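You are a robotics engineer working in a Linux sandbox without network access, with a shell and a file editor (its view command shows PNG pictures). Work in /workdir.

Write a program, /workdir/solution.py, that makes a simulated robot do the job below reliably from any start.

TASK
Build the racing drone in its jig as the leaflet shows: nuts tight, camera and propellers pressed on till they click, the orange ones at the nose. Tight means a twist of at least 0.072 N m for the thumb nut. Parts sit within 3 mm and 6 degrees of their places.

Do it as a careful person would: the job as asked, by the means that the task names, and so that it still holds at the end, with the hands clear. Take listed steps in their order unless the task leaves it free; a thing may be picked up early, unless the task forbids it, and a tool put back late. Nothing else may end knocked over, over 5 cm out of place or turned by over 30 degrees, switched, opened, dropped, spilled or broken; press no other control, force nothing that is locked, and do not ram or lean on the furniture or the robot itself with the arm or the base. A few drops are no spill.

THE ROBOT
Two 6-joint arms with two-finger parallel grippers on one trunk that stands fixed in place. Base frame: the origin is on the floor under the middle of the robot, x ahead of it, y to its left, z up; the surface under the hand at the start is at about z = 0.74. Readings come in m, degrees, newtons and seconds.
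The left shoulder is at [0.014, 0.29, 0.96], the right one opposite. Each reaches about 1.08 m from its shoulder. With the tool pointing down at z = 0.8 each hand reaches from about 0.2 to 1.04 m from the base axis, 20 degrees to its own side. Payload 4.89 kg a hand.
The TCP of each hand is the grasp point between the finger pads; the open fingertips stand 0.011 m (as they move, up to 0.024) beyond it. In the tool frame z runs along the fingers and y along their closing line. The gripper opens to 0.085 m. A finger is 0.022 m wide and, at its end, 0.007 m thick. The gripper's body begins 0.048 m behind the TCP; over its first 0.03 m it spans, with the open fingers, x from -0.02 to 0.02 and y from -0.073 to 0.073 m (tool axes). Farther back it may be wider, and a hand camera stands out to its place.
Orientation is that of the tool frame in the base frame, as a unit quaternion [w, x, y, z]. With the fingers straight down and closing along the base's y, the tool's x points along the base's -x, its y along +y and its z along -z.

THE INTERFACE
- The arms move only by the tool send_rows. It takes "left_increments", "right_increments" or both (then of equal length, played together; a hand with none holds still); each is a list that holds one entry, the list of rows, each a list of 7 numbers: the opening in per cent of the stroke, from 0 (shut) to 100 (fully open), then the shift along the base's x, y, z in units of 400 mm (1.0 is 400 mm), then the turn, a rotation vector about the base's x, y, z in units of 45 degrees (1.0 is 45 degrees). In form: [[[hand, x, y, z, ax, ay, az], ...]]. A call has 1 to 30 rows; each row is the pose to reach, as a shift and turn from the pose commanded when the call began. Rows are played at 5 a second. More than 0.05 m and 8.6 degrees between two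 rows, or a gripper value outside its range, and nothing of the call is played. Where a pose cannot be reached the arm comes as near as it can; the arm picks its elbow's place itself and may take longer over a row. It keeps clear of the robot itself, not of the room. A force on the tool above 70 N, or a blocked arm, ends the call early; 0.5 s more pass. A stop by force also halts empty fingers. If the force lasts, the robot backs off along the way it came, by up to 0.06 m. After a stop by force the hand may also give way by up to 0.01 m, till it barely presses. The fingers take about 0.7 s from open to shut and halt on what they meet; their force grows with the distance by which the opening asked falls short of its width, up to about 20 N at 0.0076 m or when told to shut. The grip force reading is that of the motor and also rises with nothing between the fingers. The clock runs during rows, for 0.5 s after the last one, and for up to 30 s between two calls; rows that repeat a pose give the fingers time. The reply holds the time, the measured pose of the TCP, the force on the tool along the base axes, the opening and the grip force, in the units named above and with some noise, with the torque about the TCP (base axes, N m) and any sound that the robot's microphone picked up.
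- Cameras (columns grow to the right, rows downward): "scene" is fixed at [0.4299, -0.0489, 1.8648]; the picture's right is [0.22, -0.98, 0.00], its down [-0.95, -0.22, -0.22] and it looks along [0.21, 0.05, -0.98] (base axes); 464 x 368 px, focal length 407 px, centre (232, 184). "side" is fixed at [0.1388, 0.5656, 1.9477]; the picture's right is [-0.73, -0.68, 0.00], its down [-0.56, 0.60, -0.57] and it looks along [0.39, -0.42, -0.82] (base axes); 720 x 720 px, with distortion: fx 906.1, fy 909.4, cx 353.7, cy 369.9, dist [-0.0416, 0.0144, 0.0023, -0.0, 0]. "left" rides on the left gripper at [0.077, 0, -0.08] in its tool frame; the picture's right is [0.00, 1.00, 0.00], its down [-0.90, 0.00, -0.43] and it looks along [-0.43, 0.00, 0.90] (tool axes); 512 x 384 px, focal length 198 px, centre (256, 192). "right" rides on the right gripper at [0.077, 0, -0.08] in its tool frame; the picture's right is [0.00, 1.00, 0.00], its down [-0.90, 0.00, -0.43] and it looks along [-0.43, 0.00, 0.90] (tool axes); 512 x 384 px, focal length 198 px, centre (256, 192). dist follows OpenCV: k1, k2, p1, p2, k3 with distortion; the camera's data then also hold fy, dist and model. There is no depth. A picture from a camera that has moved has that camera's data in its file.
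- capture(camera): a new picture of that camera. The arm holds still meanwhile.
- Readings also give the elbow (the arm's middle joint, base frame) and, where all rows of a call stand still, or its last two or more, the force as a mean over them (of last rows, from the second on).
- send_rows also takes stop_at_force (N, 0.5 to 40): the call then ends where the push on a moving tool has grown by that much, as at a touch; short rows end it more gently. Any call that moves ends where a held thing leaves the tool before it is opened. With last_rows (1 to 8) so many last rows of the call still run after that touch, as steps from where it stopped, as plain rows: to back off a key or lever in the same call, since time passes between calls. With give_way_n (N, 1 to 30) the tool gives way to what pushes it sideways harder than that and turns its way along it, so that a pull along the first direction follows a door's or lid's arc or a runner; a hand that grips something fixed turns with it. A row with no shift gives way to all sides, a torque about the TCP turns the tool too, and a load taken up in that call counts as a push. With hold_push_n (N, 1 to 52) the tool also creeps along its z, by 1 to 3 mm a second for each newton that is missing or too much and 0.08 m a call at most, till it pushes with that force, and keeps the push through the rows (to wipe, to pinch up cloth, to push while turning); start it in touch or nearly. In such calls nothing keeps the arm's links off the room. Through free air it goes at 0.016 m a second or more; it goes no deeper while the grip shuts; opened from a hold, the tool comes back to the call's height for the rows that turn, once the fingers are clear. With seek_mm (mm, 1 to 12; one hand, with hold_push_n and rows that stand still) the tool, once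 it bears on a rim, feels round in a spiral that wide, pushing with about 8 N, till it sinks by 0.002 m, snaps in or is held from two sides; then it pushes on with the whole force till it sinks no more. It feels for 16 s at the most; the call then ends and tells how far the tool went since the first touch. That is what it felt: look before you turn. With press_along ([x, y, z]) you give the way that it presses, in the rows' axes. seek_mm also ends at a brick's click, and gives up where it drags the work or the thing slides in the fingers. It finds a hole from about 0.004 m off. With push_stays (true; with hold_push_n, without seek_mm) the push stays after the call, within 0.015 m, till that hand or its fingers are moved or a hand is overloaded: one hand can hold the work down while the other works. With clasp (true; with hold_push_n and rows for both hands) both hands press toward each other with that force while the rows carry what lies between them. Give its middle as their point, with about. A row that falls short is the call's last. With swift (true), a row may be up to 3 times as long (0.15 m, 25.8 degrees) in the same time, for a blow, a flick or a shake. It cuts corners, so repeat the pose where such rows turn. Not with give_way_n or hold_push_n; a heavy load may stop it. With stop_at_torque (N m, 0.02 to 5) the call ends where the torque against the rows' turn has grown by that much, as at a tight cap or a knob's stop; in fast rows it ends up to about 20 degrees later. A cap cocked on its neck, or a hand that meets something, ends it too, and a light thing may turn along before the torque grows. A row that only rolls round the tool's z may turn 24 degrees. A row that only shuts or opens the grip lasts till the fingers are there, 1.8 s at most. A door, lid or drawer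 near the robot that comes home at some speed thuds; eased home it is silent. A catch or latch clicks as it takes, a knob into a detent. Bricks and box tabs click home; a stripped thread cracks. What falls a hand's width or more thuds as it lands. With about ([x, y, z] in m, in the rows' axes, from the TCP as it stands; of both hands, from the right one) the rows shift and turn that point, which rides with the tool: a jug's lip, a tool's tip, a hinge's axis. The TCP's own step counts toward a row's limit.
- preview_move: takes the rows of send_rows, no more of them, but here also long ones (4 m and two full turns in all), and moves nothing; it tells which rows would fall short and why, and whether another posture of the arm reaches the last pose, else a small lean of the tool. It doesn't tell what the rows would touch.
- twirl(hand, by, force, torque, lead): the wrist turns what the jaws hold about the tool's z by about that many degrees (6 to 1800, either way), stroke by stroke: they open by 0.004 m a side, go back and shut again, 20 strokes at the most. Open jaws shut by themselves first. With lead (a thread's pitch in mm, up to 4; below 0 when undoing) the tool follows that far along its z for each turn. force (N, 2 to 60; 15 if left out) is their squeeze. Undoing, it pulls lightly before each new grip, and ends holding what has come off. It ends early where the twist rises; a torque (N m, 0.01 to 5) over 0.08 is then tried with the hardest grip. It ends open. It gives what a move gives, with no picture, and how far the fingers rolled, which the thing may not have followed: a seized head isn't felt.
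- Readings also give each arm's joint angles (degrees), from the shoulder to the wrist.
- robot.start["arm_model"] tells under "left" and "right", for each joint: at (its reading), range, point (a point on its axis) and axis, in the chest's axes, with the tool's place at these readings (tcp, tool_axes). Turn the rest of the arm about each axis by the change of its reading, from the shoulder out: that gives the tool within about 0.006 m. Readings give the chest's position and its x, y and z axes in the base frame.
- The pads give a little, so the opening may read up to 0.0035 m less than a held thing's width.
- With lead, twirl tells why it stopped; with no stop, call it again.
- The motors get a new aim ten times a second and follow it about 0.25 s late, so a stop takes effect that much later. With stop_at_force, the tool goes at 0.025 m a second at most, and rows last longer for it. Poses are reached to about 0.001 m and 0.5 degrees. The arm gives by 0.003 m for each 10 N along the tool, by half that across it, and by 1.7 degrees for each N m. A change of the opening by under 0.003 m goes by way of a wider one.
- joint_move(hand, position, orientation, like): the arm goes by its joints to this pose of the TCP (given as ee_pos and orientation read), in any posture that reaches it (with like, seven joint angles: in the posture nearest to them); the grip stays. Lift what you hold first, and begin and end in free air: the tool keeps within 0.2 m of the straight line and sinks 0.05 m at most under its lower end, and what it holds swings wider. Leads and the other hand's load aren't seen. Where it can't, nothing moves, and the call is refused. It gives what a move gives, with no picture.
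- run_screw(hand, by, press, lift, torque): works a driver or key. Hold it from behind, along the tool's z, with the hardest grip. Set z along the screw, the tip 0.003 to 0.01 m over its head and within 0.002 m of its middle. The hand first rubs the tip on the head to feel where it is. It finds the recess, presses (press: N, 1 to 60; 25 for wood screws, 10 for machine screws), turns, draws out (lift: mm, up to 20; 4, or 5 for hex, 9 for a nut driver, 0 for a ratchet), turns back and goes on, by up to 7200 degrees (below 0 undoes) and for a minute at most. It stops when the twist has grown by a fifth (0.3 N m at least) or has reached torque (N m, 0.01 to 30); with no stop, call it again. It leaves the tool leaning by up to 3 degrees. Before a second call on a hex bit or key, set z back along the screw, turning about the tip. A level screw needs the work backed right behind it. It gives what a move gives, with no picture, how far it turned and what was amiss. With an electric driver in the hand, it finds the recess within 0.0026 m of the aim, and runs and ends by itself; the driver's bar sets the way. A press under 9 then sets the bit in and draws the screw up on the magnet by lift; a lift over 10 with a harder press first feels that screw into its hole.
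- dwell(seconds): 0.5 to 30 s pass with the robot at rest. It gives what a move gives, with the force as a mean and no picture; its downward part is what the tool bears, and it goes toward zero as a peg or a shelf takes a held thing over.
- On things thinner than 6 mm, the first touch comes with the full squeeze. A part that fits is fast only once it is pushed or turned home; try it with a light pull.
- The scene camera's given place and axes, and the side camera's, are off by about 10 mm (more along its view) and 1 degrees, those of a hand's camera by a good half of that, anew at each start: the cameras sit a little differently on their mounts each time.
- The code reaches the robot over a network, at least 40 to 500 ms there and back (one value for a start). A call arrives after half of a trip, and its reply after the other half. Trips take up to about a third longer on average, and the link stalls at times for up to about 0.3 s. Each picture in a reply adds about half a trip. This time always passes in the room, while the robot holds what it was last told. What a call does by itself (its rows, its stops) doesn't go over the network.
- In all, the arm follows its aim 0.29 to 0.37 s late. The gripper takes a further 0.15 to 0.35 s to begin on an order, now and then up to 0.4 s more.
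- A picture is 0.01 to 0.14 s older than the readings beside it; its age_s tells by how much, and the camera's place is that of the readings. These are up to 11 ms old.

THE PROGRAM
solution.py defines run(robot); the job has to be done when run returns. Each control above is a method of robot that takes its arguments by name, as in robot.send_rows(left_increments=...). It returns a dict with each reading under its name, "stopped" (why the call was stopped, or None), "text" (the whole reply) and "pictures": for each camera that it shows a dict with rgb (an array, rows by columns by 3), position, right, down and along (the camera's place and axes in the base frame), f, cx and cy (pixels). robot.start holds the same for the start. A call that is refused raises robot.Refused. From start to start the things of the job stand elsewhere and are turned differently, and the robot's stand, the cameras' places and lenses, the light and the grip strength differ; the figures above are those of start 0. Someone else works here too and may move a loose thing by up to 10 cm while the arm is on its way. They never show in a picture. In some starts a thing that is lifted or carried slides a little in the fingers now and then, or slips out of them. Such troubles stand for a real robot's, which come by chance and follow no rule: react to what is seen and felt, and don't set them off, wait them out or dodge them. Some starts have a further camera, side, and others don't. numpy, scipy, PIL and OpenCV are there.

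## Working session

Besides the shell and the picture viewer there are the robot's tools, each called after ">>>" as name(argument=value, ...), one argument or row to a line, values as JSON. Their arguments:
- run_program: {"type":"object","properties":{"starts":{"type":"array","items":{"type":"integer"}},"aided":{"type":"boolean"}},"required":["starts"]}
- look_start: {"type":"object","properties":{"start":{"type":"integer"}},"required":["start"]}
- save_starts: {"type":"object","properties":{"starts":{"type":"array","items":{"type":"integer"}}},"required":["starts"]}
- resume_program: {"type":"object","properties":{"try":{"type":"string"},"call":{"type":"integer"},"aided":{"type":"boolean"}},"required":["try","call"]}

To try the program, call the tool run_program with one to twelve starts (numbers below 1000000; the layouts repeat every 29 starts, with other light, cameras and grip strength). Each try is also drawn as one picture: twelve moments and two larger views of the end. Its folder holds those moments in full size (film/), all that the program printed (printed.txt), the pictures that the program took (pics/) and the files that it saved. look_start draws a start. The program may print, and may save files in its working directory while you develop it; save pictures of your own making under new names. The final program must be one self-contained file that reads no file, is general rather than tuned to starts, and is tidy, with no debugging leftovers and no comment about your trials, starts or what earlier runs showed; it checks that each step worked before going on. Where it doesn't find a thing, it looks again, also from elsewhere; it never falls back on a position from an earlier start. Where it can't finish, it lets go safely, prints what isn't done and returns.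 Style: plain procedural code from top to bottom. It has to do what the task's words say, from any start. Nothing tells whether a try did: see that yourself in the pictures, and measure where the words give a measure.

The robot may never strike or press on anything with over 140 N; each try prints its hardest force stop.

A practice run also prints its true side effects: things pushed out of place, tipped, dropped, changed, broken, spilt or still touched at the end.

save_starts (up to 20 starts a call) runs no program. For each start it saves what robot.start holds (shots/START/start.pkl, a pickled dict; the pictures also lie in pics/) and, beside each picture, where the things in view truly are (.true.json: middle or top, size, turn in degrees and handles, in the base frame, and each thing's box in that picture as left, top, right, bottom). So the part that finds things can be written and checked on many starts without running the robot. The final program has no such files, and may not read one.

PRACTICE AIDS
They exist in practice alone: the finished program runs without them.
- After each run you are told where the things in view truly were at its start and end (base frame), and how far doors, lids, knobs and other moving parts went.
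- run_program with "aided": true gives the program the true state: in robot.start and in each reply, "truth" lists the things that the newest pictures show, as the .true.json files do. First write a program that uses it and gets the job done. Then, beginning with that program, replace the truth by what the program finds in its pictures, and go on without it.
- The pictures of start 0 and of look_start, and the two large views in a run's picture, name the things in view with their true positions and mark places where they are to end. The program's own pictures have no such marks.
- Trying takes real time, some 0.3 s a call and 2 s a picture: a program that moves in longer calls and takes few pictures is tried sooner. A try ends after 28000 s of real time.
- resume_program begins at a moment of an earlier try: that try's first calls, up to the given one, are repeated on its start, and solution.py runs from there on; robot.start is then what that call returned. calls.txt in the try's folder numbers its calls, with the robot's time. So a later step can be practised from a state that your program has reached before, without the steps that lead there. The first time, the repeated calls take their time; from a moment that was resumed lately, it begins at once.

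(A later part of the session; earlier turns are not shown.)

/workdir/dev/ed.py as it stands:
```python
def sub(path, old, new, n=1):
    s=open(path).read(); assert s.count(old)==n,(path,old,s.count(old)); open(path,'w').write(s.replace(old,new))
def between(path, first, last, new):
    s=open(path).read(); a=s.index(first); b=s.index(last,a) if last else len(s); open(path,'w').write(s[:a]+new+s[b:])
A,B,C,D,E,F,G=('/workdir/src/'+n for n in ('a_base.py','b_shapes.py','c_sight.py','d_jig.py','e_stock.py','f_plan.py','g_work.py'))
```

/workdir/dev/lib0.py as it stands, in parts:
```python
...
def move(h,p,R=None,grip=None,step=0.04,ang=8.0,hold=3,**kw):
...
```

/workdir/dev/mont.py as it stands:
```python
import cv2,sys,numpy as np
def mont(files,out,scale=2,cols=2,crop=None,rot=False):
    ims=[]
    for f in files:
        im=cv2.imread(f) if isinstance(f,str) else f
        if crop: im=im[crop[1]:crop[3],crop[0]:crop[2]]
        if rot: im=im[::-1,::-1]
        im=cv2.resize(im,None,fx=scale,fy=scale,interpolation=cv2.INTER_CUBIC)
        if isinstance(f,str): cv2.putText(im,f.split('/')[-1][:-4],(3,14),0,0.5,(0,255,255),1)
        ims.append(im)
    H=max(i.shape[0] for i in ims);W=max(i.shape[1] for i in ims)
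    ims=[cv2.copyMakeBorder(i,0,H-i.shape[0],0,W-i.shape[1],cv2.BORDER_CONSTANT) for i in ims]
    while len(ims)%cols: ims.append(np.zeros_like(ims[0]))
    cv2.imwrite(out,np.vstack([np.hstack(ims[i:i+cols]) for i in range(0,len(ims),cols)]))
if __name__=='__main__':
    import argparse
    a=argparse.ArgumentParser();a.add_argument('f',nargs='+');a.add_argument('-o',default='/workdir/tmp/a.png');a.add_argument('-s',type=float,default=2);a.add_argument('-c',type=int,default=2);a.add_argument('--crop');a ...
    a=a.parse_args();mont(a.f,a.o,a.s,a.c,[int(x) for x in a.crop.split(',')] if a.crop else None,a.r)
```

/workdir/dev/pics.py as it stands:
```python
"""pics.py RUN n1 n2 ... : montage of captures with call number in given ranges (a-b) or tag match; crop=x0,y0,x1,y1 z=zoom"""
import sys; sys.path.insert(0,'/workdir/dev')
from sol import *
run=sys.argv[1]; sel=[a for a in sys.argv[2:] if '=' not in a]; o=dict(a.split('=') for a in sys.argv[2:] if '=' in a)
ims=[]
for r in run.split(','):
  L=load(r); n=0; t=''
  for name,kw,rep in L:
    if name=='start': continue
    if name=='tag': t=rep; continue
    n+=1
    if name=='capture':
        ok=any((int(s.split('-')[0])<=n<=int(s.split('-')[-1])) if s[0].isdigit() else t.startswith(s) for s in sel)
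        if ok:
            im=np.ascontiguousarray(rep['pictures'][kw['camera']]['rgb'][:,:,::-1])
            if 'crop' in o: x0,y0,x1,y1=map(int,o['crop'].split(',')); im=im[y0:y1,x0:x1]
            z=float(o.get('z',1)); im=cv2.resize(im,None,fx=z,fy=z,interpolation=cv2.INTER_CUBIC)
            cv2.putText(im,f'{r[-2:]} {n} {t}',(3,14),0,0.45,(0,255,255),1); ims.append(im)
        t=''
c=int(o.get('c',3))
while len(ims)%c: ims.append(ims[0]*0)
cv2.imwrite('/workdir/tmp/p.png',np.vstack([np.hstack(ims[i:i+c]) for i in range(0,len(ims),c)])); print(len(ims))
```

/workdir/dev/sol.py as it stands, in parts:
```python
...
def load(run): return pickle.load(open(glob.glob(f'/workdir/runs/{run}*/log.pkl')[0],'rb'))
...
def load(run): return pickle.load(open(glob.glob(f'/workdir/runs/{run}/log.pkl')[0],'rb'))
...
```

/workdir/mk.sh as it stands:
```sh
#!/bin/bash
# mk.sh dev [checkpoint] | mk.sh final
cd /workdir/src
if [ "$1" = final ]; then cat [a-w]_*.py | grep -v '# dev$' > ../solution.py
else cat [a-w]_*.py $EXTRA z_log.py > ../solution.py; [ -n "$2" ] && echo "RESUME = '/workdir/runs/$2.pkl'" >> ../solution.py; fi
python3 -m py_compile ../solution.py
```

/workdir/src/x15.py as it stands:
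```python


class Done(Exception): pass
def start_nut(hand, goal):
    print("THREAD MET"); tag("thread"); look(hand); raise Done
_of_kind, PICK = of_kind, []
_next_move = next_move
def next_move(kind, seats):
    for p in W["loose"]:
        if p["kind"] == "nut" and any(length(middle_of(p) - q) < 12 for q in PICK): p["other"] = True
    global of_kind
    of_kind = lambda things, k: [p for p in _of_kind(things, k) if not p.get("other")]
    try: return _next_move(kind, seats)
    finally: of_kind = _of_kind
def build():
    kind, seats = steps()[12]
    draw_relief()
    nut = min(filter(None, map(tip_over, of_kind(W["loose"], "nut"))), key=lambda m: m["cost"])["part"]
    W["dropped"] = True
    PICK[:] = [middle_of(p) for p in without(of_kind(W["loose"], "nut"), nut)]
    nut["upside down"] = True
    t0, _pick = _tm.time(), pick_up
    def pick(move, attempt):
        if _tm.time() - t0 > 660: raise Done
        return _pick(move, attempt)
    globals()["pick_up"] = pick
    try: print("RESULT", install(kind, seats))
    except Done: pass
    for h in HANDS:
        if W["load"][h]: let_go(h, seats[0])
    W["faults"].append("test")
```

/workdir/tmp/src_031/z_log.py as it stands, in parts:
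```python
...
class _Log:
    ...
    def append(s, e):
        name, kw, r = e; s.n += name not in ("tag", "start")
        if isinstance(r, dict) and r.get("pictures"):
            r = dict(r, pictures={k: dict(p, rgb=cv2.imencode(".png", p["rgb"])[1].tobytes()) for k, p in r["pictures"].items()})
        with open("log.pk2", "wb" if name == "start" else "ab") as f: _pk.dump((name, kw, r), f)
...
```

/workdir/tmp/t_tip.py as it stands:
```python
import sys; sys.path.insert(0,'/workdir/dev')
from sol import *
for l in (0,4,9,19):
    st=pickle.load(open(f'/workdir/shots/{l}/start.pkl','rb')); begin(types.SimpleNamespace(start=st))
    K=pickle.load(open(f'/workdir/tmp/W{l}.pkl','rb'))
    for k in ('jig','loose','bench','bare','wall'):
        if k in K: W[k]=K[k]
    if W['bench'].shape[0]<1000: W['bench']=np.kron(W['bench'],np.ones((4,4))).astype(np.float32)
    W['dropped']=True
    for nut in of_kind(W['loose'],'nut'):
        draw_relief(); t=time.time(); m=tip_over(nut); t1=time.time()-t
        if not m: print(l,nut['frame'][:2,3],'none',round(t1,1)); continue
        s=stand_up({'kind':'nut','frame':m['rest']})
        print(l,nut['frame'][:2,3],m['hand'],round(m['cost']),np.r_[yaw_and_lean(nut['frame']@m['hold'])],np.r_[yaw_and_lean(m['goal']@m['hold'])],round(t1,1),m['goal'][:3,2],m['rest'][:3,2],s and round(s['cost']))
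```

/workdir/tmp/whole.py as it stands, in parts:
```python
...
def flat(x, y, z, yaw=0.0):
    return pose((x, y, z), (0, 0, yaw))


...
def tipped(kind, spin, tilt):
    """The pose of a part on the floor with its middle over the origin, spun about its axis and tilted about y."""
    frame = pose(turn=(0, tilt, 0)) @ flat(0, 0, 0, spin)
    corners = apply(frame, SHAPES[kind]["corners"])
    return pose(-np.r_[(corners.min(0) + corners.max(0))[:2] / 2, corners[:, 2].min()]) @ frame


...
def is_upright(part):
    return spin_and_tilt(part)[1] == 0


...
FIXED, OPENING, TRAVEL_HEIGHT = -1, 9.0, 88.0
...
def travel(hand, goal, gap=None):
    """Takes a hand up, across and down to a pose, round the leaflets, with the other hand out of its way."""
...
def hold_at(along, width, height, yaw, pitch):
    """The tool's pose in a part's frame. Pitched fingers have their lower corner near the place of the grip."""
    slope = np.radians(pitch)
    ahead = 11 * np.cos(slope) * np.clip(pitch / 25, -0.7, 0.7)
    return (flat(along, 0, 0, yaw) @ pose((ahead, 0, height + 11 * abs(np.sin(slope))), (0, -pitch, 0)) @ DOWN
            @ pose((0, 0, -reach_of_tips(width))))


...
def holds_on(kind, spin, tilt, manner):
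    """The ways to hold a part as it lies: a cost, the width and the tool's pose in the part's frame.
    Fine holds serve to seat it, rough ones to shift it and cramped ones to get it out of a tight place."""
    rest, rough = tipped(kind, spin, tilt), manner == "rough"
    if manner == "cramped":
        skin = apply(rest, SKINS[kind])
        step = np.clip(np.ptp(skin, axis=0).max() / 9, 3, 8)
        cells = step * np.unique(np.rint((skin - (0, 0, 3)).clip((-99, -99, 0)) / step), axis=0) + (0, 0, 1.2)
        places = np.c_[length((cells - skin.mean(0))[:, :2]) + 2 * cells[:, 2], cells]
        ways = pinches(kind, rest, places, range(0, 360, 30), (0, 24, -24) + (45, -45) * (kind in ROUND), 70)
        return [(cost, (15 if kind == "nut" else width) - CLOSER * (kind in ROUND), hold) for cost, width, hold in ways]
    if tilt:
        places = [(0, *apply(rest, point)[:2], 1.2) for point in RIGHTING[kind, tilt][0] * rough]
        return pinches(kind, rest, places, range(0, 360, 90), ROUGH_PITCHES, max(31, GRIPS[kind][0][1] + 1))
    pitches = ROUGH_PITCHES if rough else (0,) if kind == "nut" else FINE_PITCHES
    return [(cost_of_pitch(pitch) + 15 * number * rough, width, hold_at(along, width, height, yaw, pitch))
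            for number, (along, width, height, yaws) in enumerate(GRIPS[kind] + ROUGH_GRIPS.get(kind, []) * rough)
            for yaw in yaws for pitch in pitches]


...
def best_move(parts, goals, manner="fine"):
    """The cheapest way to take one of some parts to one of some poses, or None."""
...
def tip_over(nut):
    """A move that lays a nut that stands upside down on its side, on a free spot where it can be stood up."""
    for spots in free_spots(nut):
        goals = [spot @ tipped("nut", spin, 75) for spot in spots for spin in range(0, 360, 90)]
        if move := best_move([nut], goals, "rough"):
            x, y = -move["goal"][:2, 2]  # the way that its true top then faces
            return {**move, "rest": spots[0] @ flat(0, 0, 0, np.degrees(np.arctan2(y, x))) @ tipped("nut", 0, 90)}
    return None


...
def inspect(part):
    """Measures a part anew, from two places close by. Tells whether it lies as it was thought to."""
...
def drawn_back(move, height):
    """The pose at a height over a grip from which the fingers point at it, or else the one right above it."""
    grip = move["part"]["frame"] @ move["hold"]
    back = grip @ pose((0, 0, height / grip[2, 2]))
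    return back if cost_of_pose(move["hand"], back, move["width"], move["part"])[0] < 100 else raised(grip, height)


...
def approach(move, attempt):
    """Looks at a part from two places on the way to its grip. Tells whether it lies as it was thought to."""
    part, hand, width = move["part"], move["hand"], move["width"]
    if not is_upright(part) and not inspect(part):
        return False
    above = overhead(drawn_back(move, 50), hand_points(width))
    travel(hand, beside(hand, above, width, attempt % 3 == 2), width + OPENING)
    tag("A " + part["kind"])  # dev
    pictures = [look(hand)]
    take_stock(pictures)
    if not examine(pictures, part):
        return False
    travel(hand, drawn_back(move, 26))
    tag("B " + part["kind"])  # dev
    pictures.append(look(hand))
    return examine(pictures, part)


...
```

```bash
cd /workdir && python3 - <<'E'
import sys
sys.path.insert(0,'/workdir/dev')
from ed import *
sub(F,'''    Fine holds serve to seat it, rough ones to shift it and cramped ones to get it out of a tight place."""
    rest, rough = tipped(kind, spin, tilt), manner == "rough"
''','''    Fine holds serve to seat it, rough ones to shift it, cramped ones to get it out of a tight place
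    and slanted ones to tip a nut over."""
    rest, rough = tipped(kind, spin, tilt), manner == "rough"
    if manner == "slanted":
        return [(0, 15, flat(0, 0, 0, yaw) @ hold_at(-1.5, 15, 2, 0, -60)) for yaw in range(0, 360, 90)]
''')
sub(F,'best_move([nut], goals, "rough")','best_move([nut], goals, "slanted")')
sub(G,'''    if not is_upright(part) and not inspect(part):
        return False
''','''    if part.get("upside down"):
        return inspect(part) and travel(hand, drawn_back(move, 26), width + OPENING)
    if not is_upright(part) and not inspect(part):
        return False
''')
E
timeout 200 python3 tmp/t_tip.py | cut -c1-110; EXTRA=x15.py ./mk.sh dev
```

```text
0 [ 877.18 -364.95] right 6 [ 89.48 -60.     0.55] [90. 15.  0.] 0.1 [-0.   -0.97  0.26] [0. 1. 0.] 6
0 [ 853.24 -414.66] right 6 [ 89.72 -60.     0.3 ] [90. 15.  0.] 0.1 [-0.   -0.97  0.26] [0. 1. 0.] 6
0 [ 975.7  -371.34] none 0.0
0 [ 972.04 -271.35] none 0.0
4 [ 817.07 -333.07] right 6 [ 87.8  -59.96   2.3 ] [90. 15.  0.] 0.1 [-0.   -0.97  0.26] [0. 1. 0.] 5
4 [ 868.69 -313.65] right 15 [ 93.85 -59.86  -4.03] [90. 15.  0.] 0.1 [-0.   -0.97  0.26] [0. 1. 0.] 6
4 [ 926.94 -228.94] none 0.0
4 [ 866.86 -361.98] right 7 [ 84.79 -59.75   5.45] [90. 15.  0.] 0.1 [-0.   -0.97  0.26] [0. 1. 0.] 5
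9 [ 766.07 -366.17] right 306 [ 85.54 -59.82   4.66] [90. 15.  0.] 0.1 [-0.   -0.97  0.26] [0. 1. 0.] 12
9 [ 835.39 -422.29] right 9 [ 97.27 -59.52  -7.59] [90. 15.  0.] 0.1 [-0.   -0.97  0.26] [0. 1. 0.] 12
9 [1037.17 -328.31] none 0.0
9 [ 816.34 -469.11] right 6 [ 85.23 -59.79   4.99] [90. 15.  0.] 0.1 [-0.   -0.97  0.26] [0. 1. 0.] 12
19 [ 831.66 -360.46] right 156 [ 89.82 -60.     0.19] [90. 15.  0.] 0.1 [-0.   -0.97  0.26] [0. 1. 0.] 5
19 [ 942.35 -273.61] none 0.0
19 [1041.18 -257.32] none 0.0
19 [ 836.94 -408.25] right 156 [ 84.84 -59.76   5.4 ] [90. 15.  0.] 0.1 [-0.   -0.97  0.26] [0. 1. 0.] 5
```

>>> run_program(
  starts=[2,4,8,9,33,38],
)

```text
start 2: the program ran to its end; ended at 446 s after 217 calls; force stops 0; side effects: none; picture: runs/034_start2/film.png
truly, at the start (base frame, m): motor arm middle [0.589, 0.17, 0.757], turned -76.0 degrees; motor arm middle [0.448, 0.253, 0.757], turned 36.0 degrees; motor arm middle [0.474, 0.122, 0.757], turned 90.0 degrees; motor arm middle [0.698, 0.207, 0.757], turned 178.0 degrees; speed controller middle [0.427, -0.047, 0.744], turned 110.0 degrees; flight controller middle [0.715, 0.27, 0.744], turned 58.0 degrees; standoff middle [0.415, -0.296, 0.755], turned 154.0 degrees; standoff middle [0.466, -0.286, 0.755], turned 125.0 degrees; standoff middle [0.747, -0.485, 0.755], turned -37.0 degrees; standoff middle [0.797, -0.281, 0.755], turned 155.0 degrees; top plate middle [0.47, -0.525, 0.745], turned -96.0 degrees; push-on propeller middle [0.521, -0.357, 0.748], turned -14.0 degrees; push-on propeller middle [0.629, -0.336, 0.748], turned -86.0 degrees; push-on propeller middle [0.561, -0.201, 0.748], turned -2.0 degrees; push-on propeller middle [0.695, -0.286, 0.748], turned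 -97.0 degrees; thumb nut middle [0.696, -0.409, 0.745], turned 56.0 degrees
truly, at the end (base frame, m): motor arm middle [0.589, 0.17, 0.757], turned -76.0 degrees; motor arm middle [0.448, 0.253, 0.757], turned 36.0 degrees; motor arm middle [0.474, 0.122, 0.757], turned 90.0 degrees; motor arm middle [0.698, 0.207, 0.757], turned 178.0 degrees; speed controller middle [0.427, -0.047, 0.744], turned 110.0 degrees; flight controller middle [0.715, 0.27, 0.744], turned 58.0 degrees; standoff middle [0.415, -0.296, 0.755], turned 154.0 degrees; standoff middle [0.466, -0.286, 0.755], turned 125.0 degrees; standoff middle [0.747, -0.485, 0.755], turned -37.0 degrees; standoff middle [0.797, -0.281, 0.755], turned 155.0 degrees; top plate middle [0.47, -0.525, 0.745], turned -96.0 degrees; push-on propeller middle [0.521, -0.357, 0.748], turned -14.0 degrees; push-on propeller middle [0.629, -0.336, 0.748], turned -86.0 degrees; push-on propeller middle [0.561, -0.201, 0.748], turned -2.0 degrees; push-on propeller middle [0.695, -0.286, 0.748], turned -97.0 degrees; thumb nut middle [0.468, -0.099, 0.745], turned 83.0 degrees
MB 193 real 457 cpu 15 Not done: test

start 4: the program ran to its end; ended at 292 s after 184 calls; force stops 0; side effects: none; picture: runs/034_start4/film.png
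truly, at the start (base frame, m): motor arm middle [0.934, 0.402, 0.757], turned 33.0 degrees; motor arm middle [0.837, 0.215, 0.757], turned 76.0 degrees; motor arm middle [0.567, 0.302, 0.757], turned 105.0 degrees; motor arm middle [0.88, 0.039, 0.757], turned 75.0 degrees; speed controller middle [0.721, 0.397, 0.744], turned 7.0 degrees; flight controller middle [0.831, 0.461, 0.744], turned 45.0 degrees; standoff middle [0.74, -0.052, 0.763], turned -156.0 degrees; standoff middle [0.931, -0.362, 0.755], turned 65.0 degrees; standoff middle [0.931, -0.298, 0.755], turned -26.0 degrees; standoff middle [0.633, -0.12, 0.755], turned 165.0 degrees; top plate middle [0.611, -0.368, 0.745], turned 25.0 degrees; push-on propeller middle [0.513, -0.174, 0.748], turned -166.0 degrees; push-on propeller middle [0.746, -0.198, 0.748], turned -91.0 degrees; push-on propeller middle [0.598, -0.267, 0.748], turned 9.0 degrees; push-on propeller middle [0.708, -0.259, 0.748], turned -92.0 degrees; thumb nut middle [0.925, -0.23, 0.745], turned -74.0 degrees
truly, at the end (base frame, m): motor arm middle [0.934, 0.402, 0.757], turned 33.0 degrees; motor arm middle [0.837, 0.215, 0.757], turned 76.0 degrees; motor arm middle [0.567, 0.302, 0.757], turned 105.0 degrees; motor arm middle [0.88, 0.039, 0.757], turned 75.0 degrees; speed controller middle [0.721, 0.397, 0.744], turned 7.0 degrees; flight controller middle [0.831, 0.461, 0.744], turned 45.0 degrees; standoff middle [0.571, 0.001, 0.755], turned -156.0 degrees; standoff middle [0.931, -0.362, 0.755], turned 65.0 degrees; standoff middle [0.931, -0.298, 0.755], turned -26.0 degrees; standoff middle [0.633, -0.12, 0.755], turned 165.0 degrees; top plate middle [0.611, -0.368, 0.745], turned 25.0 degrees; push-on propeller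 middle [0.513, -0.174, 0.748], turned -166.0 degrees; push-on propeller middle [0.746, -0.198, 0.748], turned -91.0 degrees; push-on propeller middle [0.598, -0.267, 0.748], turned 9.0 degrees; push-on propeller middle [0.708, -0.259, 0.748], turned -92.0 degrees; thumb nut middle [0.925, -0.23, 0.745], turned -74.0 degrees
MB 190 real 337 cpu 10 Not done: test

start 8: the program ran to its end; ended at 375 s after 226 calls; force stops 0; side effects: none; picture: runs/034_start8/film.png
truly, at the start (base frame, m): motor arm middle [0.63, 0.223, 0.757], turned 122.0 degrees; motor arm middle [0.531, 0.337, 0.757], turned 173.0 degrees; motor arm middle [0.797, 0.352, 0.757], turned -133.0 degrees; motor arm middle [0.712, 0.215, 0.757], turned 88.0 degrees; speed controller middle [0.399, 0.228, 0.744], turned 107.0 degrees; flight controller middle [0.522, 0.099, 0.744], turned 142.0 degrees; standoff middle [0.445, -0.083, 0.755], turned -58.0 degrees; standoff middle [0.757, -0.503, 0.755], turned 121.0 degrees; standoff middle [0.688, -0.167, 0.763], turned -144.0 degrees; standoff middle [0.62, -0.392, 0.755], turned 124.0 degrees; top plate middle [0.493, -0.487, 0.745], turned 113.0 degrees; push-on propeller middle [0.396, -0.165, 0.748], turned -54.0 degrees; push-on propeller middle [0.631, -0.268, 0.748], turned -90.0 degrees; push-on propeller middle [0.568, -0.273, 0.748], turned -113.0 degrees; push-on propeller middle [0.695, -0.309, 0.748], turned -97.0 degrees; thumb nut middle [0.662, -0.429, 0.745], turned -61.0 degrees
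truly, at the end (base frame, m): motor arm middle [0.63, 0.223, 0.757], turned 122.0 degrees; motor arm middle [0.531, 0.337, 0.757], turned 173.0 degrees; motor arm middle [0.797, 0.352, 0.757], turned -133.0 degrees; motor arm middle [0.712, 0.215, 0.757], turned 88.0 degrees; speed controller middle [0.399, 0.228, 0.744], turned 107.0 degrees; flight controller middle [0.522, 0.099, 0.744], turned 142.0 degrees; standoff middle [0.445, -0.083, 0.755], turned -58.0 degrees; standoff middle [0.757, -0.503, 0.755], turned 121.0 degrees; standoff middle [0.471, -0.117, 0.755], turned -154.0 degrees; standoff middle [0.62, -0.392, 0.755], turned 124.0 degrees; top plate middle [0.493, -0.487, 0.745], turned 113.0 degrees; push-on propeller middle [0.396, -0.165, 0.748], turned -54.0 degrees; push-on propeller middle [0.631, -0.268, 0.748], turned -90.0 degrees; push-on propeller middle [0.568, -0.273, 0.748], turned -113.0 degrees; push-on propeller middle [0.695, -0.309, 0.748], turned -97.0 degrees; thumb nut middle [0.662, -0.429, 0.745], turned -61.0 degrees
MB 387 real 409 cpu 18 Not done: test

start 9: the program ran to its end; ended at 305 s after 170 calls; force stops 0; side effects: none; picture: runs/034_start9/film.png
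truly, at the start (base frame, m): motor arm middle [0.854, 0.05, 0.757], turned 104.0 degrees; motor arm middle [0.913, 0.398, 0.757], turned 174.0 degrees; motor arm middle [0.527, 0.009, 0.757], turned 63.0 degrees; motor arm middle [0.502, 0.16, 0.757], turned 47.0 degrees; speed controller middle [0.727, 0.303, 0.744], turned -88.0 degrees; flight controller middle [0.795, 0.179, 0.744], turned 48.0 degrees; standoff middle [0.576, -0.112, 0.755], turned -87.0 degrees; standoff middle [0.88, -0.306, 0.765], turned -81.0 degrees; standoff middle [0.949, -0.248, 0.755], turned -164.0 degrees; standoff middle [0.481, -0.197, 0.755], turned -131.0 degrees; top plate middle [0.728, -0.456, 0.745], turned 8.0 degrees; push-on propeller middle [0.586, -0.256, 0.748], turned -86.0 degrees; push-on propeller middle [0.749, -0.263, 0.748], turned -98.0 degrees; push-on propeller middle [0.663, -0.281, 0.748], turned -93.0 degrees; push-on propeller middle [0.798, -0.251, 0.748], turned -90.0 degrees; thumb nut middle [0.766, -0.366, 0.745], turned 33.0 degrees
truly, at the end (base frame, m): motor arm middle [0.854, 0.05, 0.757], turned 104.0 degrees; motor arm middle [0.913, 0.398, 0.757], turned 174.0 degrees; motor arm middle [0.527, 0.009, 0.757], turned 63.0 degrees; motor arm middle [0.502, 0.16, 0.757], turned 47.0 degrees; speed controller middle [0.727, 0.303, 0.744], turned -88.0 degrees; flight controller middle [0.795, 0.179, 0.744], turned 48.0 degrees; standoff middle [0.576, -0.112, 0.755], turned -87.0 degrees; standoff middle [0.88, -0.306, 0.765], turned -81.0 degrees; standoff middle [0.949, -0.248, 0.755], turned -164.0 degrees; standoff middle [0.481, -0.197, 0.755], turned -131.0 degrees; top plate middle [0.728, -0.456, 0.745], turned 8.0 degrees;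 push-on propeller middle [0.586, -0.256, 0.748], turned -86.0 degrees; push-on propeller middle [0.749, -0.263, 0.748], turned -98.0 degrees; push-on propeller middle [0.663, -0.281, 0.748], turned -93.0 degrees; push-on propeller middle [0.798, -0.251, 0.748], turned -90.0 degrees; thumb nut middle [0.766, -0.366, 0.745], turned 33.0 degrees
MB 191 real 354 cpu 9 Not done: test

start 33: the program ran to its end; ended at 286 s after 176 calls; force stops 0; side effects: none; picture: runs/034_start33/film.png
truly, at the start (base frame, m): motor arm middle [0.934, 0.402, 0.757], turned 33.0 degrees; motor arm middle [0.837, 0.215, 0.757], turned 76.0 degrees; motor arm middle [0.567, 0.302, 0.757], turned 105.0 degrees; motor arm middle [0.88, 0.039, 0.757], turned 75.0 degrees; speed controller middle [0.721, 0.397, 0.744], turned 7.0 degrees; flight controller middle [0.831, 0.461, 0.744], turned 45.0 degrees; standoff middle [0.74, -0.052, 0.763], turned -156.0 degrees; standoff middle [0.931, -0.362, 0.755], turned 65.0 degrees; standoff middle [0.931, -0.298, 0.755], turned -26.0 degrees; standoff middle [0.633, -0.12, 0.755], turned 165.0 degrees; top plate middle [0.611, -0.368, 0.745], turned 25.0 degrees; push-on propeller middle [0.513, -0.174, 0.748], turned -166.0 degrees; push-on propeller middle [0.746, -0.198, 0.748], turned -91.0 degrees; push-on propeller middle [0.598, -0.267, 0.748], turned 9.0 degrees; push-on propeller middle [0.708, -0.259, 0.748], turned -92.0 degrees; thumb nut middle [0.925, -0.23, 0.745], turned -74.0 degrees
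truly, at the end (base frame, m): motor arm middle [0.934, 0.402, 0.757], turned 33.0 degrees; motor arm middle [0.837, 0.215, 0.757], turned 76.0 degrees; motor arm middle [0.567, 0.302, 0.757], turned 105.0 degrees; motor arm middle [0.88, 0.039, 0.757], turned 75.0 degrees; speed controller middle [0.721, 0.397, 0.744], turned 7.0 degrees; flight controller middle [0.831, 0.461, 0.744], turned 45.0 degrees; standoff middle [0.572, 0.002, 0.755], turned -156.0 degrees; standoff middle [0.931, -0.362, 0.755], turned 65.0 degrees; standoff middle [0.931, -0.298, 0.755], turned -26.0 degrees; standoff middle [0.633, -0.12, 0.755], turned 165.0 degrees; top plate middle [0.611, -0.368, 0.745], turned 25.0 degrees; push-on propeller middle [0.513, -0.174, 0.748], turned -166.0 degrees; push-on propeller middle [0.746, -0.198, 0.748], turned -91.0 degrees; push-on propeller middle [0.598, -0.267, 0.748], turned 9.0 degrees; push-on propeller middle [0.708, -0.259, 0.748], turned -92.0 degrees; thumb nut middle [0.925, -0.23, 0.745], turned -74.0 degrees
MB 191 real 334 cpu 9 Not done: test

start 38: the program ran to its end; ended at 196 s after 106 calls; force stops 0; side effects: none; picture: runs/034_start38/film.png
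truly, at the start (base frame, m): motor arm middle [0.854, 0.05, 0.757], turned 104.0 degrees; motor arm middle [0.913, 0.398, 0.757], turned 174.0 degrees; motor arm middle [0.527, 0.009, 0.757], turned 63.0 degrees; motor arm middle [0.502, 0.16, 0.757], turned 47.0 degrees; speed controller middle [0.727, 0.303, 0.744], turned -88.0 degrees; flight controller middle [0.795, 0.179, 0.744], turned 48.0 degrees; standoff middle [0.576, -0.112, 0.755], turned -87.0 degrees; standoff middle [0.88, -0.306, 0.765], turned -81.0 degrees; standoff middle [0.949, -0.248, 0.755], turned -164.0 degrees; standoff middle [0.481, -0.197, 0.755], turned -131.0 degrees; top plate middle [0.728, -0.456, 0.745], turned 8.0 degrees; push-on propeller middle [0.586, -0.256, 0.748], turned -86.0 degrees; push-on propeller middle [0.749, -0.263, 0.748], turned -98.0 degrees; push-on propeller middle [0.663, -0.281, 0.748], turned -93.0 degrees; push-on propeller middle [0.798, -0.251, 0.748], turned -90.0 degrees; thumb nut middle [0.766, -0.366, 0.745], turned 33.0 degrees
truly, at the end (base frame, m): motor arm middle [0.854, 0.05, 0.757], turned 104.0 degrees; motor arm middle [0.913, 0.398, 0.757], turned 174.0 degrees; motor arm middle [0.527, 0.009, 0.757], turned 63.0 degrees; motor arm middle [0.502, 0.16, 0.757], turned 47.0 degrees; speed controller middle [0.727, 0.303, 0.744], turned -88.0 degrees; flight controller middle [0.795, 0.179, 0.744], turned 48.0 degrees; standoff middle [0.576, -0.112, 0.755], turned -87.0 degrees; standoff middle [0.88, -0.306, 0.765], turned -81.0 degrees; standoff middle [0.949, -0.248, 0.755], turned -164.0 degrees; standoff middle [0.481, -0.197, 0.755], turned -131.0 degrees; top plate middle [0.728, -0.456, 0.745], turned 8.0 degrees;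 push-on propeller middle [0.586, -0.256, 0.748], turned -86.0 degrees; push-on propeller middle [0.749, -0.263, 0.748], turned -98.0 degrees; push-on propeller middle [0.663, -0.281, 0.748], turned -93.0 degrees; push-on propeller middle [0.798, -0.251, 0.748], turned -90.0 degrees; thumb nut middle [0.766, -0.366, 0.745], turned 33.0 degrees
MB 375 real 206 cpu 7 Not done: test
```

```bash
cd /workdir && ./mk.sh final; for s in 2 4 8 9 33 38; do echo "== $s"; grep -E "^MOVE|touch|seek|THREAD|LOST|RESULT|put down|failed|NO MOVE|Error" runs/034_start$s/out.txt | sed -E 's/: err.* gap/ gap/; s/stopped in row [0-9]+ \((left|right) hand\): //; s/ -> .*//' | cut -c1-110; done
```

```text
== 2
MOVE nut right aside 3 [ 696.34 -409.31  739.3    -5.  ] [0 0] tool [-5.    5.23 59.77]
  #62 t=122.0 r=3 put down -0.6 gap 14.1 FORCE
MOVE nut right aside 9 [ 462.95 -162.    747.45    0.  ] [ 0 90] tool [180.   0.   0.]
  #83 t=160.6 r=3 put down 1.2 gap 14.0 FORCE
MOVE nut right final 8 [ 460.  -102.   739.3  -30. ] [0 0] tool [150.   0.   0.]
  #102 t=194.7 r=4 touch -4.0 side [ 0.75 -0.11] gap 13.9
  #107 t=203.9 r=3 put down 0.0 gap 13.9 FORCE
MOVE nut right aside 0 [468.  -98.  739.3 -30. ] [0 0] tool [150.   -30.   -51.96]
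MOVE nut right aside 1 [468.15 -98.48 739.3  -30.  ] [0 0] tool [150.   -30.   -51.96]
MOVE nut right aside 1 [468.22 -98.3  739.3  -30.  ] [0 0] tool [150.   -30.   -51.96]
MOVE nut right aside 1 [468.1  -98.66 739.3  -30.  ] [0 0] tool [150.   -30.   -51.96]
MOVE nut right aside 1 [468.26 -98.14 739.3  -30.  ] [0 0] tool [150.   -30.   -51.96]
MOVE nut right aside 1 [468.11 -98.51 739.3  -30.  ] [0 0] tool [150.   -30.   -51.96]
MOVE nut right aside 1 [468.41 -98.45 739.3  -30.  ] [0 0] tool [150.   -30.   -51.96]
MOVE nut right aside 1 [468.22 -98.39 739.3  -30.  ] [0 0] tool [150.   -30.   -51.96]
MOVE nut right aside 1 [468.25 -98.52 739.3  -30.  ] [0 0] tool [150.   -30.   -51.96]
MOVE nut right aside 1 [468.07 -98.4  739.3  -30.  ] [0 0] tool [150.   -30.   -51.96]
MOVE nut right aside 1 [468.46 -98.41 739.3  -30.  ] [0 0] tool [150.   -30.   -51.96]
MOVE nut right aside 1 [468.37 -98.28 739.3  -30.  ] [0 0] tool [150.   -30.   -51.96]
MOVE nut right aside 1 [468.28 -98.43 739.3  -30.  ] [0 0] tool [150.   -30.   -51.96]
MOVE nut right aside 1 [468.24 -98.34 739.3  -30.  ] [0 0] tool [150.   -30.   -51.96]
MOVE nut right aside 1 [468.41 -98.53 739.3  -30.  ] [0 0] tool [150.   -30.   -51.96]
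MOVE nut right aside 1 [468.38 -98.33 739.3  -30.  ] [0 0] tool [150.   -30.   -51.96]
MOVE nut right aside 1 [468.28 -98.49 739.3  -30.  ] [0 0] tool [150.   -30.   -51.96]
MOVE nut right aside 1 [468.41 -98.54 739.3  -30.  ] [0 0] tool [150.   -30.   -51.96]
MOVE nut right aside 1 [468.49 -98.46 739.3  -30.  ] [0 0] tool [150.   -30.   -51.96]
MOVE nut right aside 1 [468.53 -98.7  739.3  -30.  ] [0 0] tool [150.   -30.   -51.96]
MOVE nut right aside 1 [468.55 -98.39 739.3  -30.  ] [0 0] tool [150.   -30.   -51.96]
RESULT False
== 4
MOVE standoff right aside 4 [740.69 -51.84 747.6    0.  ] [0 0] tool [30.  0. -0.]
  #63 t=101.4 r=2 put down -0.1 gap 12.1 FORCE
MOVE nut right aside 5 [ 815.87 -332.16  739.3     0.  ] [0 0] tool [ 90. -60.   0.]
  #79 t=129.3 r=2 put down -0.0 gap 14.9 FORCE
MOVE nut right aside 10 [568.   -75.05 747.45  90.  ] [ 0 90] tool [-90.  -0.   0.]
  #99 t=159.9 r=3 put down 0.6 gap 13.9 FORCE
MOVE nut right final 9 [532.  -10.  739.3  90. ] [0 0] tool [-120.   -0.    0.]
  #118 t=188.3 r=4 touch -4.6 side [0.67 0.23] gap 14.8
  #123 t=196.2 r=3 put down -0.1 gap 14.8 FORCE
MOVE nut right aside 3 [568.  -42.  739.3  90. ] [0 0] tool [-90.  60.  -0.]
  #141 t=225.3 r=3 put down 0.1 gap 13.8 FORCE
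MOVE nut left aside 9 [532.    19.05 747.45 -90.  ] [ 0 90] tool [90.  0. -0.]
  #163 t=259.6 r=4 put down 0.8 gap 13.8 FORCE
MOVE nut left final 8 [560.   50.  739.3 -90. ] [0 0] tool [90.  0. -0.]
  #180 t=284.7 r=4 touch 0.2 side [0.27 0.51] gap 14.1 FORCE
THREAD MET
== 8
MOVE standoff right aside 3 [ 687.79 -166.59  747.6     5.  ] [0 0] tool [ 5.  0. -0.]
  #61 t=99.1 r=3 put down 0.0 gap 11.0 FORCE
MOVE nut right aside 2 [ 608.96 -450.24  739.3     0.  ] [0 0] tool [ 0.  0. 60.]
  #77 t=126.6 r=3 put down 0.2 gap 14.8 FORCE
MOVE nut right aside 9 [ 462.95 -174.    747.45    0.  ] [ 0 90] tool [180.   0.   0.]
  #97 t=158.2 r=2 put down 0.2 gap 13.9 FORCE
MOVE nut right final 8 [ 432.  -130.   739.3  -30. ] [0 0] tool [150.   0.   0.]
MOVE nut right final 9 [ 426.28 -126.7   739.3    -5.  ] [0 0] tool [145.   0.   0.]
NO MOVE [array([ 848.88, -414.74,  739.3 ,    0.  ]), array([ 661.8 , -429.35,  739.3 ,   -5.  ]), array([ 784
MOVE nut right final 9 [ 426.57 -127.78  739.3  -152.44] [0 0] tool [-77.44  -0.    -0.  ]
  #153 t=258.2 r=5 touch -3.4 side [ 0.55 -0.21] gap 14.0
  #158 t=266.5 r=5 put down -0.3 gap 14.0 FORCE
MOVE nut right aside 2 [ 468.  -194.   739.3 -150. ] [0 0] tool [-60.    51.96  30.  ]
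  #176 t=296.1 r=4 put down 0.1 gap 14.0 FORCE
MOVE nut right aside 10 [ 427.63 -127.47  747.45  -30.  ] [ 0 90] tool [150.   0.   0.]
  #199 t=331.6 r=3 put down 0.3 gap 14.2 FORCE
MOVE nut right final 8 [400.  -90.  739.3 -30. ] [0 0] tool [150.   0.   0.]
  #222 t=366.0 r=3 touch 0.2 side [-0.03  0.74] gap 14.0 FORCE
THREAD MET
== 9
MOVE nut right aside 7 [ 816.41 -468.62  739.3     0.  ] [0 0] tool [ 90. -60.   0.]
  #63 t=115.7 r=3 put down 0.4 gap 13.9 FORCE
MOVE nut right aside 14 [ 620.   -183.05  747.45   90.  ] [ 0 90] tool [-90.  -0.   0.]
  #86 t=155.9 r=4 put down 0.9 gap 14.0 FORCE
MOVE nut right final 8 [ 568.   -66.   739.3 -120. ] [0 0] tool [60.  0. -0.]
  #103 t=183.6 r=4 touch -4.3 side [0.3  0.54] gap 13.9
  #108 t=192.2 r=3 put down -0.2 gap 13.9 FORCE
MOVE nut right aside 7 [ 568.   -22.   739.3 -120. ] [0 0] tool [-120.     51.96  -30.  ]
  #125 t=223.9 r=3 put down -0.3 gap 13.8 FORCE
MOVE nut left aside 8 [ 550.52  -57.63  747.45 -120.  ] [ 0 90] tool [60.  0. -0.]
  #145 t=258.7 r=4 put down 0.7 gap 14.1 FORCE
MOVE nut left final 8 [568.  -22.  739.3 -90. ] [0 0] tool [90.  0. -0.]
  #165 t=289.9 r=4 touch 3.7 side [-0.15  0.49] gap 13.9 FORCE
  #166 t=297.0 r=12 seek 0.3 side [-0.45  1.39] gap 13.9 the left tool went since the first touch: [-0.0008, 0
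THREAD MET
== 33
MOVE standoff right aside 4 [739.87 -52.32 747.6    0.  ] [0 0] tool [30.  0. -0.]
  #60 t=98.5 r=2 put down -0.2 gap 11.8 FORCE
MOVE nut right aside 5 [ 815.61 -333.08  739.3     0.  ] [0 0] tool [ 90. -60.   0.]
  #76 t=127.4 r=2 put down 0.4 gap 14.8 FORCE
MOVE nut right aside 10 [568.   -75.05 747.45  90.  ] [ 0 90] tool [-90.  -0.   0.]
  #97 t=160.0 r=3 put down 0.6 gap 13.8 FORCE
MOVE nut right final 9 [532.  -10.  739.3  90. ] [0 0] tool [-120.   -0.    0.]
  #114 t=186.1 r=3 touch -3.8 side [-0.35 -0.03] gap 15.0
  #119 t=194.5 r=3 put down -0.4 gap 15.0 FORCE
MOVE nut right aside 4 [568.  -42.  739.3  90. ] [0 0] tool [-90.  60.  -0.]
  #135 t=221.3 r=3 put down -0.0 gap 14.3 FORCE
MOVE nut left aside 9 [532.    19.05 747.45 -90.  ] [ 0 90] tool [90.  0. -0.]
  #155 t=253.2 r=4 put down 0.5 gap 14.1 FORCE
MOVE nut left final 8 [560.   50.  739.3 -90. ] [0 0] tool [90.  0. -0.]
  #172 t=278.9 r=5 touch 0.3 side [-0.22 -0.43] gap 13.9 FORCE
THREAD MET
== 38
MOVE nut right aside 7 [ 816.7 -468.7  739.3    5. ] [0 0] tool [ 95.   -59.77  -5.23]
  #57 t=109.0 r=2 grip failed gap 0.0
MOVE nut right aside 41 [ 818.44 -537.09  747.45  170.53] [ 0 90] tool [-99.47 -23.67   3.95]
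  #78 t=149.6 r=2 put down 0.1 gap 14.7 FORCE
MOVE nut right aside 6 [ 629.05 -182.    747.45  180.  ] [ 0 90] tool [-0. -0. -0.]
MOVE nut right final 9 [ 624.21 -184.14  739.3     0.  ] [0 0] tool [-90.  -0.   0.]
  #102 t=188.0 r=3 touch 0.5 side [ 0.06 -0.06] gap 14.7 FORCE
THREAD MET
```

```bash
cd /workdir && cat > tmp/q.py <<'E'
import sys; sys.path.insert(0,'/workdir/dev')
from sol import *
for run,a,b in (('034_start2',110,122),('034_start38',51,58),('034_start9',52,58)):
    n=0; print(run)
    for name,kw,rep in load(run):
        if name in('start','tag'): continue
        n+=1
        if a<=n<=b and name!='capture':
            ex=[l for l in rep['text'].split('\n') if not l.startswith(("left_","right_","chest","clock","stops so")) and 'joints allow' not in l]
            print(n,name,[k for k in kw],np.array(rep['right_ee_pos'])*1000,rep['right_finger_gap'],rep['right_wrist_force'],rep['right_joint angles'],[e[:260] for e in ex])
E
python3 tmp/q.py; grep -A12 -m1 "^MOVE nut" runs/034_start38/out.txt | cut -c1-170; python3 dev/pics.py 034_start38,034_start9 49-60 c=4 crop=128,70,384,290 z=1.4
```

```text
034_start2
111 send_rows ['right_increments'] [430.8 -76.5 831.6] 0.0851 [-0.3, -0.8, -0.4] [27.5, 17.3, 0.0, 120.8, 138.0, 90.0, -122.3] []
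113 send_rows ['right_increments'] [ 474.6 -101.4  840.9] 0.0851 [0.2, 0.4, -0.1] [13.1, 24.7, 0.0, 106.2, 107.7, 70.1, -141.0] []
115 send_rows ['right_increments'] [416.8 -68.3 844.9] 0.0244 [0.0, 0.6, -0.2] [52.6, 32.6, 0.0, 126.0, 169.9, 147.3, -103.4] ["right hand out of reach, approached as far as the arm can: row 14 (row 14: the arm would meet the robot's body; short by 0.028 m and 2.0 degrees)"]
116 send_rows ['right_increments'] [431.5 -77.7 830.6] 0.0851 [-0.4, 0.4, 0.7] [27.3, 17.3, 0.0, 121.1, 138.5, 90.0, -122.8] []
118 send_rows ['right_increments'] [ 474.1 -101.5  840.5] 0.0851 [0.3, 0.1, -0.4] [13.0, 24.4, 0.0, 106.7, 108.4, 70.0, -141.2] []
120 send_rows ['right_increments'] [417.1 -69.  839.8] 0.024 [-0.5, -0.8, -0.3] [52.5, 33.4, 0.0, 126.1, 171.4, 147.3, -104.1] ["right hand out of reach, approached as far as the arm can: row 14 (row 14: the arm would meet the robot's body; short by 0.024 m and 2.0 degrees)"]
121 send_rows ['right_increments'] [431.5 -76.9 831.1] 0.0854 [0.1, 0.0, -0.1] [27.3, 17.3, 0.0, 121.0, 138.4, 90.0, -122.7] []
034_start38
51 send_rows ['right_increments'] [ 810.4 -465.2  840.6] 0.0852 [-1.0, 0.2, 0.5] [-10.6, 40.0, 0.0, 96.3, 164.8, 99.6, 16.8] []
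53 send_rows ['right_increments'] [ 811.  -408.4  788.6] 0.0237 [0.2, 0.3, -0.2] [6.6, 58.9, 0.0, 73.3, 129.2, 149.8, -86.5] []
54 send_rows ['right_increments'] [ 811.  -408.5  788.7] 0.0237 [-0.3, -0.5, 0.9] [6.6, 58.9, 0.0, 73.4, 129.3, 149.8, -86.5] []
55 send_rows ['right_increments'] [ 815.3 -452.7  778.3] 0.0237 [-0.5, -0.6, -0.6] [3.2, 60.1, 0.0, 74.7, 137.6, 149.7, -93.2] []
56 send_rows ['right_increments', 'stop_at_force'] [ 815.4 -453.   762.9] 0.0237 [-0.4, 0.3, 0.1] [3.2, 61.7, 0.0, 74.3, 138.8, 149.8, -93.2] []
57 send_rows ['right_increments'] [ 815.4 -453.   762.9] 0.0 [-0.2, 0.3, -0.3] [3.2, 61.7, 0.0, 74.3, 138.8, 149.8, -93.2] []
58 send_rows ['right_increments'] [ 815.4 -453.   762.9] 0.0238 [0.9, -0.3, 0.0] [3.2, 61.7, 0.0, 74.3, 138.8, 149.8, -93.2] []
034_start9
53 send_rows ['right_increments'] [ 816.2 -408.2  789.9] 0.0241 [-0.1, 1.0, -0.1] [6.5, 60.3, 0.0, 67.4, 116.3, 149.4, -76.6] []
54 send_rows ['right_increments'] [ 816.2 -408.2  790. ] 0.0241 [-0.1, 0.3, -0.3] [6.5, 60.3, 0.0, 67.5, 116.4, 149.4, -76.6] []
55 send_rows ['right_increments'] [ 817.5 -452.1  780.8] 0.0241 [-1.0, 0.3, -0.3] [3.3, 60.7, 0.0, 70.1, 124.9, 149.8, -83.0] []
56 send_rows ['right_increments', 'stop_at_force'] [ 816.3 -452.9  764. ] 0.0241 [-0.6, 0.1, -0.2] [3.2, 62.2, 0.0, 70.1, 126.5, 149.9, -83.1] []
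57 send_rows ['right_increments'] [ 816.1 -452.   763.7] 0.0241 [0.0, 0.3, 0.3] [3.3, 62.2, 0.0, 70.1, 126.5, 149.9, -83.1] []
58 send_rows ['right_increments'] [ 816.1 -452.1  763.8] 0.0139 [0.4, -1.0, -0.2] [3.3, 62.2, 0.0, 70.1, 126.5, 149.9, -83.1] []
MOVE nut right aside 7 [ 816.7 -468.7  739.3    5. ] [0 0] tool [ 95.   -59.77  -5.23] -> [ 624.   -177.12  747.01   -0.  ] [90. 15.  0.]
  rival [0 0] [2.09] [ 0 90] [1.34]
  examine nut [0.77 0.79] [ 816.47 -467.84  739.3     5.  ] 0.79 moved [-0.23  0.86  0.  ] raw 0.0
  rival [0 0] [2.09] [ 0 90] [1.29]
  examine nut [0.71 0.71] [ 816.51 -467.94  739.3     5.  ] 0.76 moved [ 0.04 -0.1   0.  ] raw 0.5
  #57 t=109.0 r=2 shut: err [ 0.27 -0.84 -0.16] F [-0.2  0.3 -0.3] T [0.0, -0.01, 0.0] gap 0.0
  #57 t=109.0 r=2 grip failed: err [ 0.27 -0.84 -0.16] F [-0.2  0.3 -0.3] T [0.0, -0.01, 0.0] gap 0.0
  track 63 nut 2 [  99.72 -438.27    4.35] -> [  96.66 -506.59    7.45] (0, 90) tilt 90 score 0.75 met 0.75 False False
MOVE nut right aside 41 [ 818.44 -537.09  747.45  170.53] [ 0 90] tool [-99.47 -23.67   3.95] -> [ 629.05 -182.    747.45  180.  ] [-90. -24.   0.]
  examine nut [0.86 0.91] [ 817.94 -537.26  747.45  154.76] 0.87 moved [-0.08  1.15  0.  ] raw 0.0
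  examine nut [0.87 0.9 ] [ 818.2  -537.84  747.45  146.75] 0.85 moved [0.6  0.03 0.  ] raw 2.2
  #73 t=140.2 r=2 shut: err [-0.71 -0.03  0.05] F [ 1.1 -0.7 -0.3] T [0.02, -0.03, 0.04] gap 14.7
  load False [0.99 0.01 0.89] [ 0.01  0.11 -0.69] 0.57 px 2.02
8
```

View /workdir/tmp/p.png

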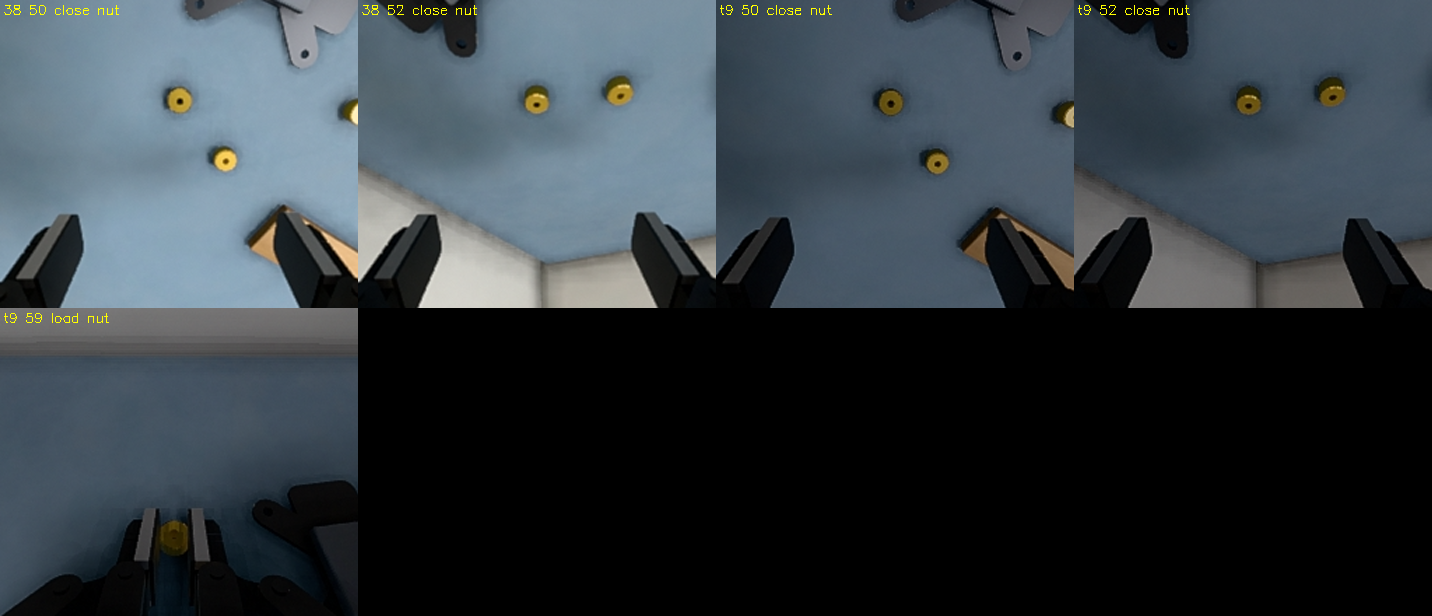

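```bash
cd /workdir && python3 - <<'E'
import sys
sys.path.insert(0,'/workdir/dev')
from ed import *
sub(G,'''        return inspect(part) and travel(hand, drawn_back(move, 26), width + OPENING)
''','''        ready = inspect(part) and travel(hand, drawn_back(move, 26), width + OPENING)
        if not ready:
            part.setdefault("failures", []).append(move["hold"])
        return ready
''')
E
EXTRA=x15.py ./mk.sh dev
```

```text
(no output)
```

>>> run_program(
  starts=[2,31],
)

```text
start 2: the program ran to its end; ended at 450 s after 218 calls; force stops 0; side effects: none; picture: runs/035_start2/film.png
truly, at the start (base frame, m): motor arm middle [0.589, 0.17, 0.757], turned -76.0 degrees; motor arm middle [0.448, 0.253, 0.757], turned 36.0 degrees; motor arm middle [0.474, 0.122, 0.757], turned 90.0 degrees; motor arm middle [0.698, 0.207, 0.757], turned 178.0 degrees; speed controller middle [0.427, -0.047, 0.744], turned 110.0 degrees; flight controller middle [0.715, 0.27, 0.744], turned 58.0 degrees; standoff middle [0.415, -0.296, 0.755], turned 154.0 degrees; standoff middle [0.466, -0.286, 0.755], turned 125.0 degrees; standoff middle [0.747, -0.485, 0.755], turned -37.0 degrees; standoff middle [0.797, -0.281, 0.755], turned 155.0 degrees; top plate middle [0.47, -0.525, 0.745], turned -96.0 degrees; push-on propeller middle [0.521, -0.357, 0.748], turned -14.0 degrees; push-on propeller middle [0.629, -0.336, 0.748], turned -86.0 degrees; push-on propeller middle [0.561, -0.201, 0.748], turned -2.0 degrees; push-on propeller middle [0.695, -0.286, 0.748], turned -97.0 degrees; thumb nut middle [0.696, -0.409, 0.745], turned 56.0 degrees
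truly, at the end (base frame, m): motor arm middle [0.589, 0.17, 0.757], turned -76.0 degrees; motor arm middle [0.448, 0.253, 0.757], turned 36.0 degrees; motor arm middle [0.474, 0.122, 0.757], turned 90.0 degrees; motor arm middle [0.698, 0.207, 0.757], turned 178.0 degrees; speed controller middle [0.427, -0.047, 0.744], turned 110.0 degrees; flight controller middle [0.715, 0.27, 0.744], turned 58.0 degrees; standoff middle [0.415, -0.296, 0.755], turned 154.0 degrees; standoff middle [0.466, -0.286, 0.755], turned 125.0 degrees; standoff middle [0.747, -0.485, 0.755], turned -37.0 degrees; standoff middle [0.797, -0.281, 0.755], turned 155.0 degrees; top plate middle [0.47, -0.525, 0.745], turned -96.0 degrees; push-on propeller middle [0.521, -0.357, 0.748], turned -14.0 degrees; push-on propeller middle [0.629, -0.336, 0.748], turned -86.0 degrees; push-on propeller middle [0.561, -0.201, 0.748], turned -2.0 degrees; push-on propeller middle [0.695, -0.286, 0.748], turned -97.0 degrees; thumb nut middle [0.469, -0.097, 0.745], turned 83.0 degrees
MB 191 real 487 cpu 16 Not done: test

start 31: the program ran to its end; ended at 452 s after 216 calls; force stops 0; side effects: none; picture: runs/035_start31/film.png
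truly, at the start (base frame, m): motor arm middle [0.589, 0.17, 0.757], turned -76.0 degrees; motor arm middle [0.448, 0.253, 0.757], turned 36.0 degrees; motor arm middle [0.474, 0.122, 0.757], turned 90.0 degrees; motor arm middle [0.698, 0.207, 0.757], turned 178.0 degrees; speed controller middle [0.427, -0.047, 0.744], turned 110.0 degrees; flight controller middle [0.715, 0.27, 0.744], turned 58.0 degrees; standoff middle [0.415, -0.296, 0.755], turned 154.0 degrees; standoff middle [0.466, -0.286, 0.755], turned 125.0 degrees; standoff middle [0.747, -0.485, 0.755], turned -37.0 degrees; standoff middle [0.797, -0.281, 0.755], turned 155.0 degrees; top plate middle [0.47, -0.525, 0.745], turned -96.0 degrees; push-on propeller middle [0.521, -0.357, 0.748], turned -14.0 degrees; push-on propeller middle [0.629, -0.336, 0.748], turned -86.0 degrees; push-on propeller middle [0.561, -0.201, 0.748], turned -2.0 degrees; push-on propeller middle [0.695, -0.286, 0.748], turned -97.0 degrees; thumb nut middle [0.696, -0.409, 0.745], turned 56.0 degrees
truly, at the end (base frame, m): 
MB 191 real 496 cpu 16 Not done: test
```

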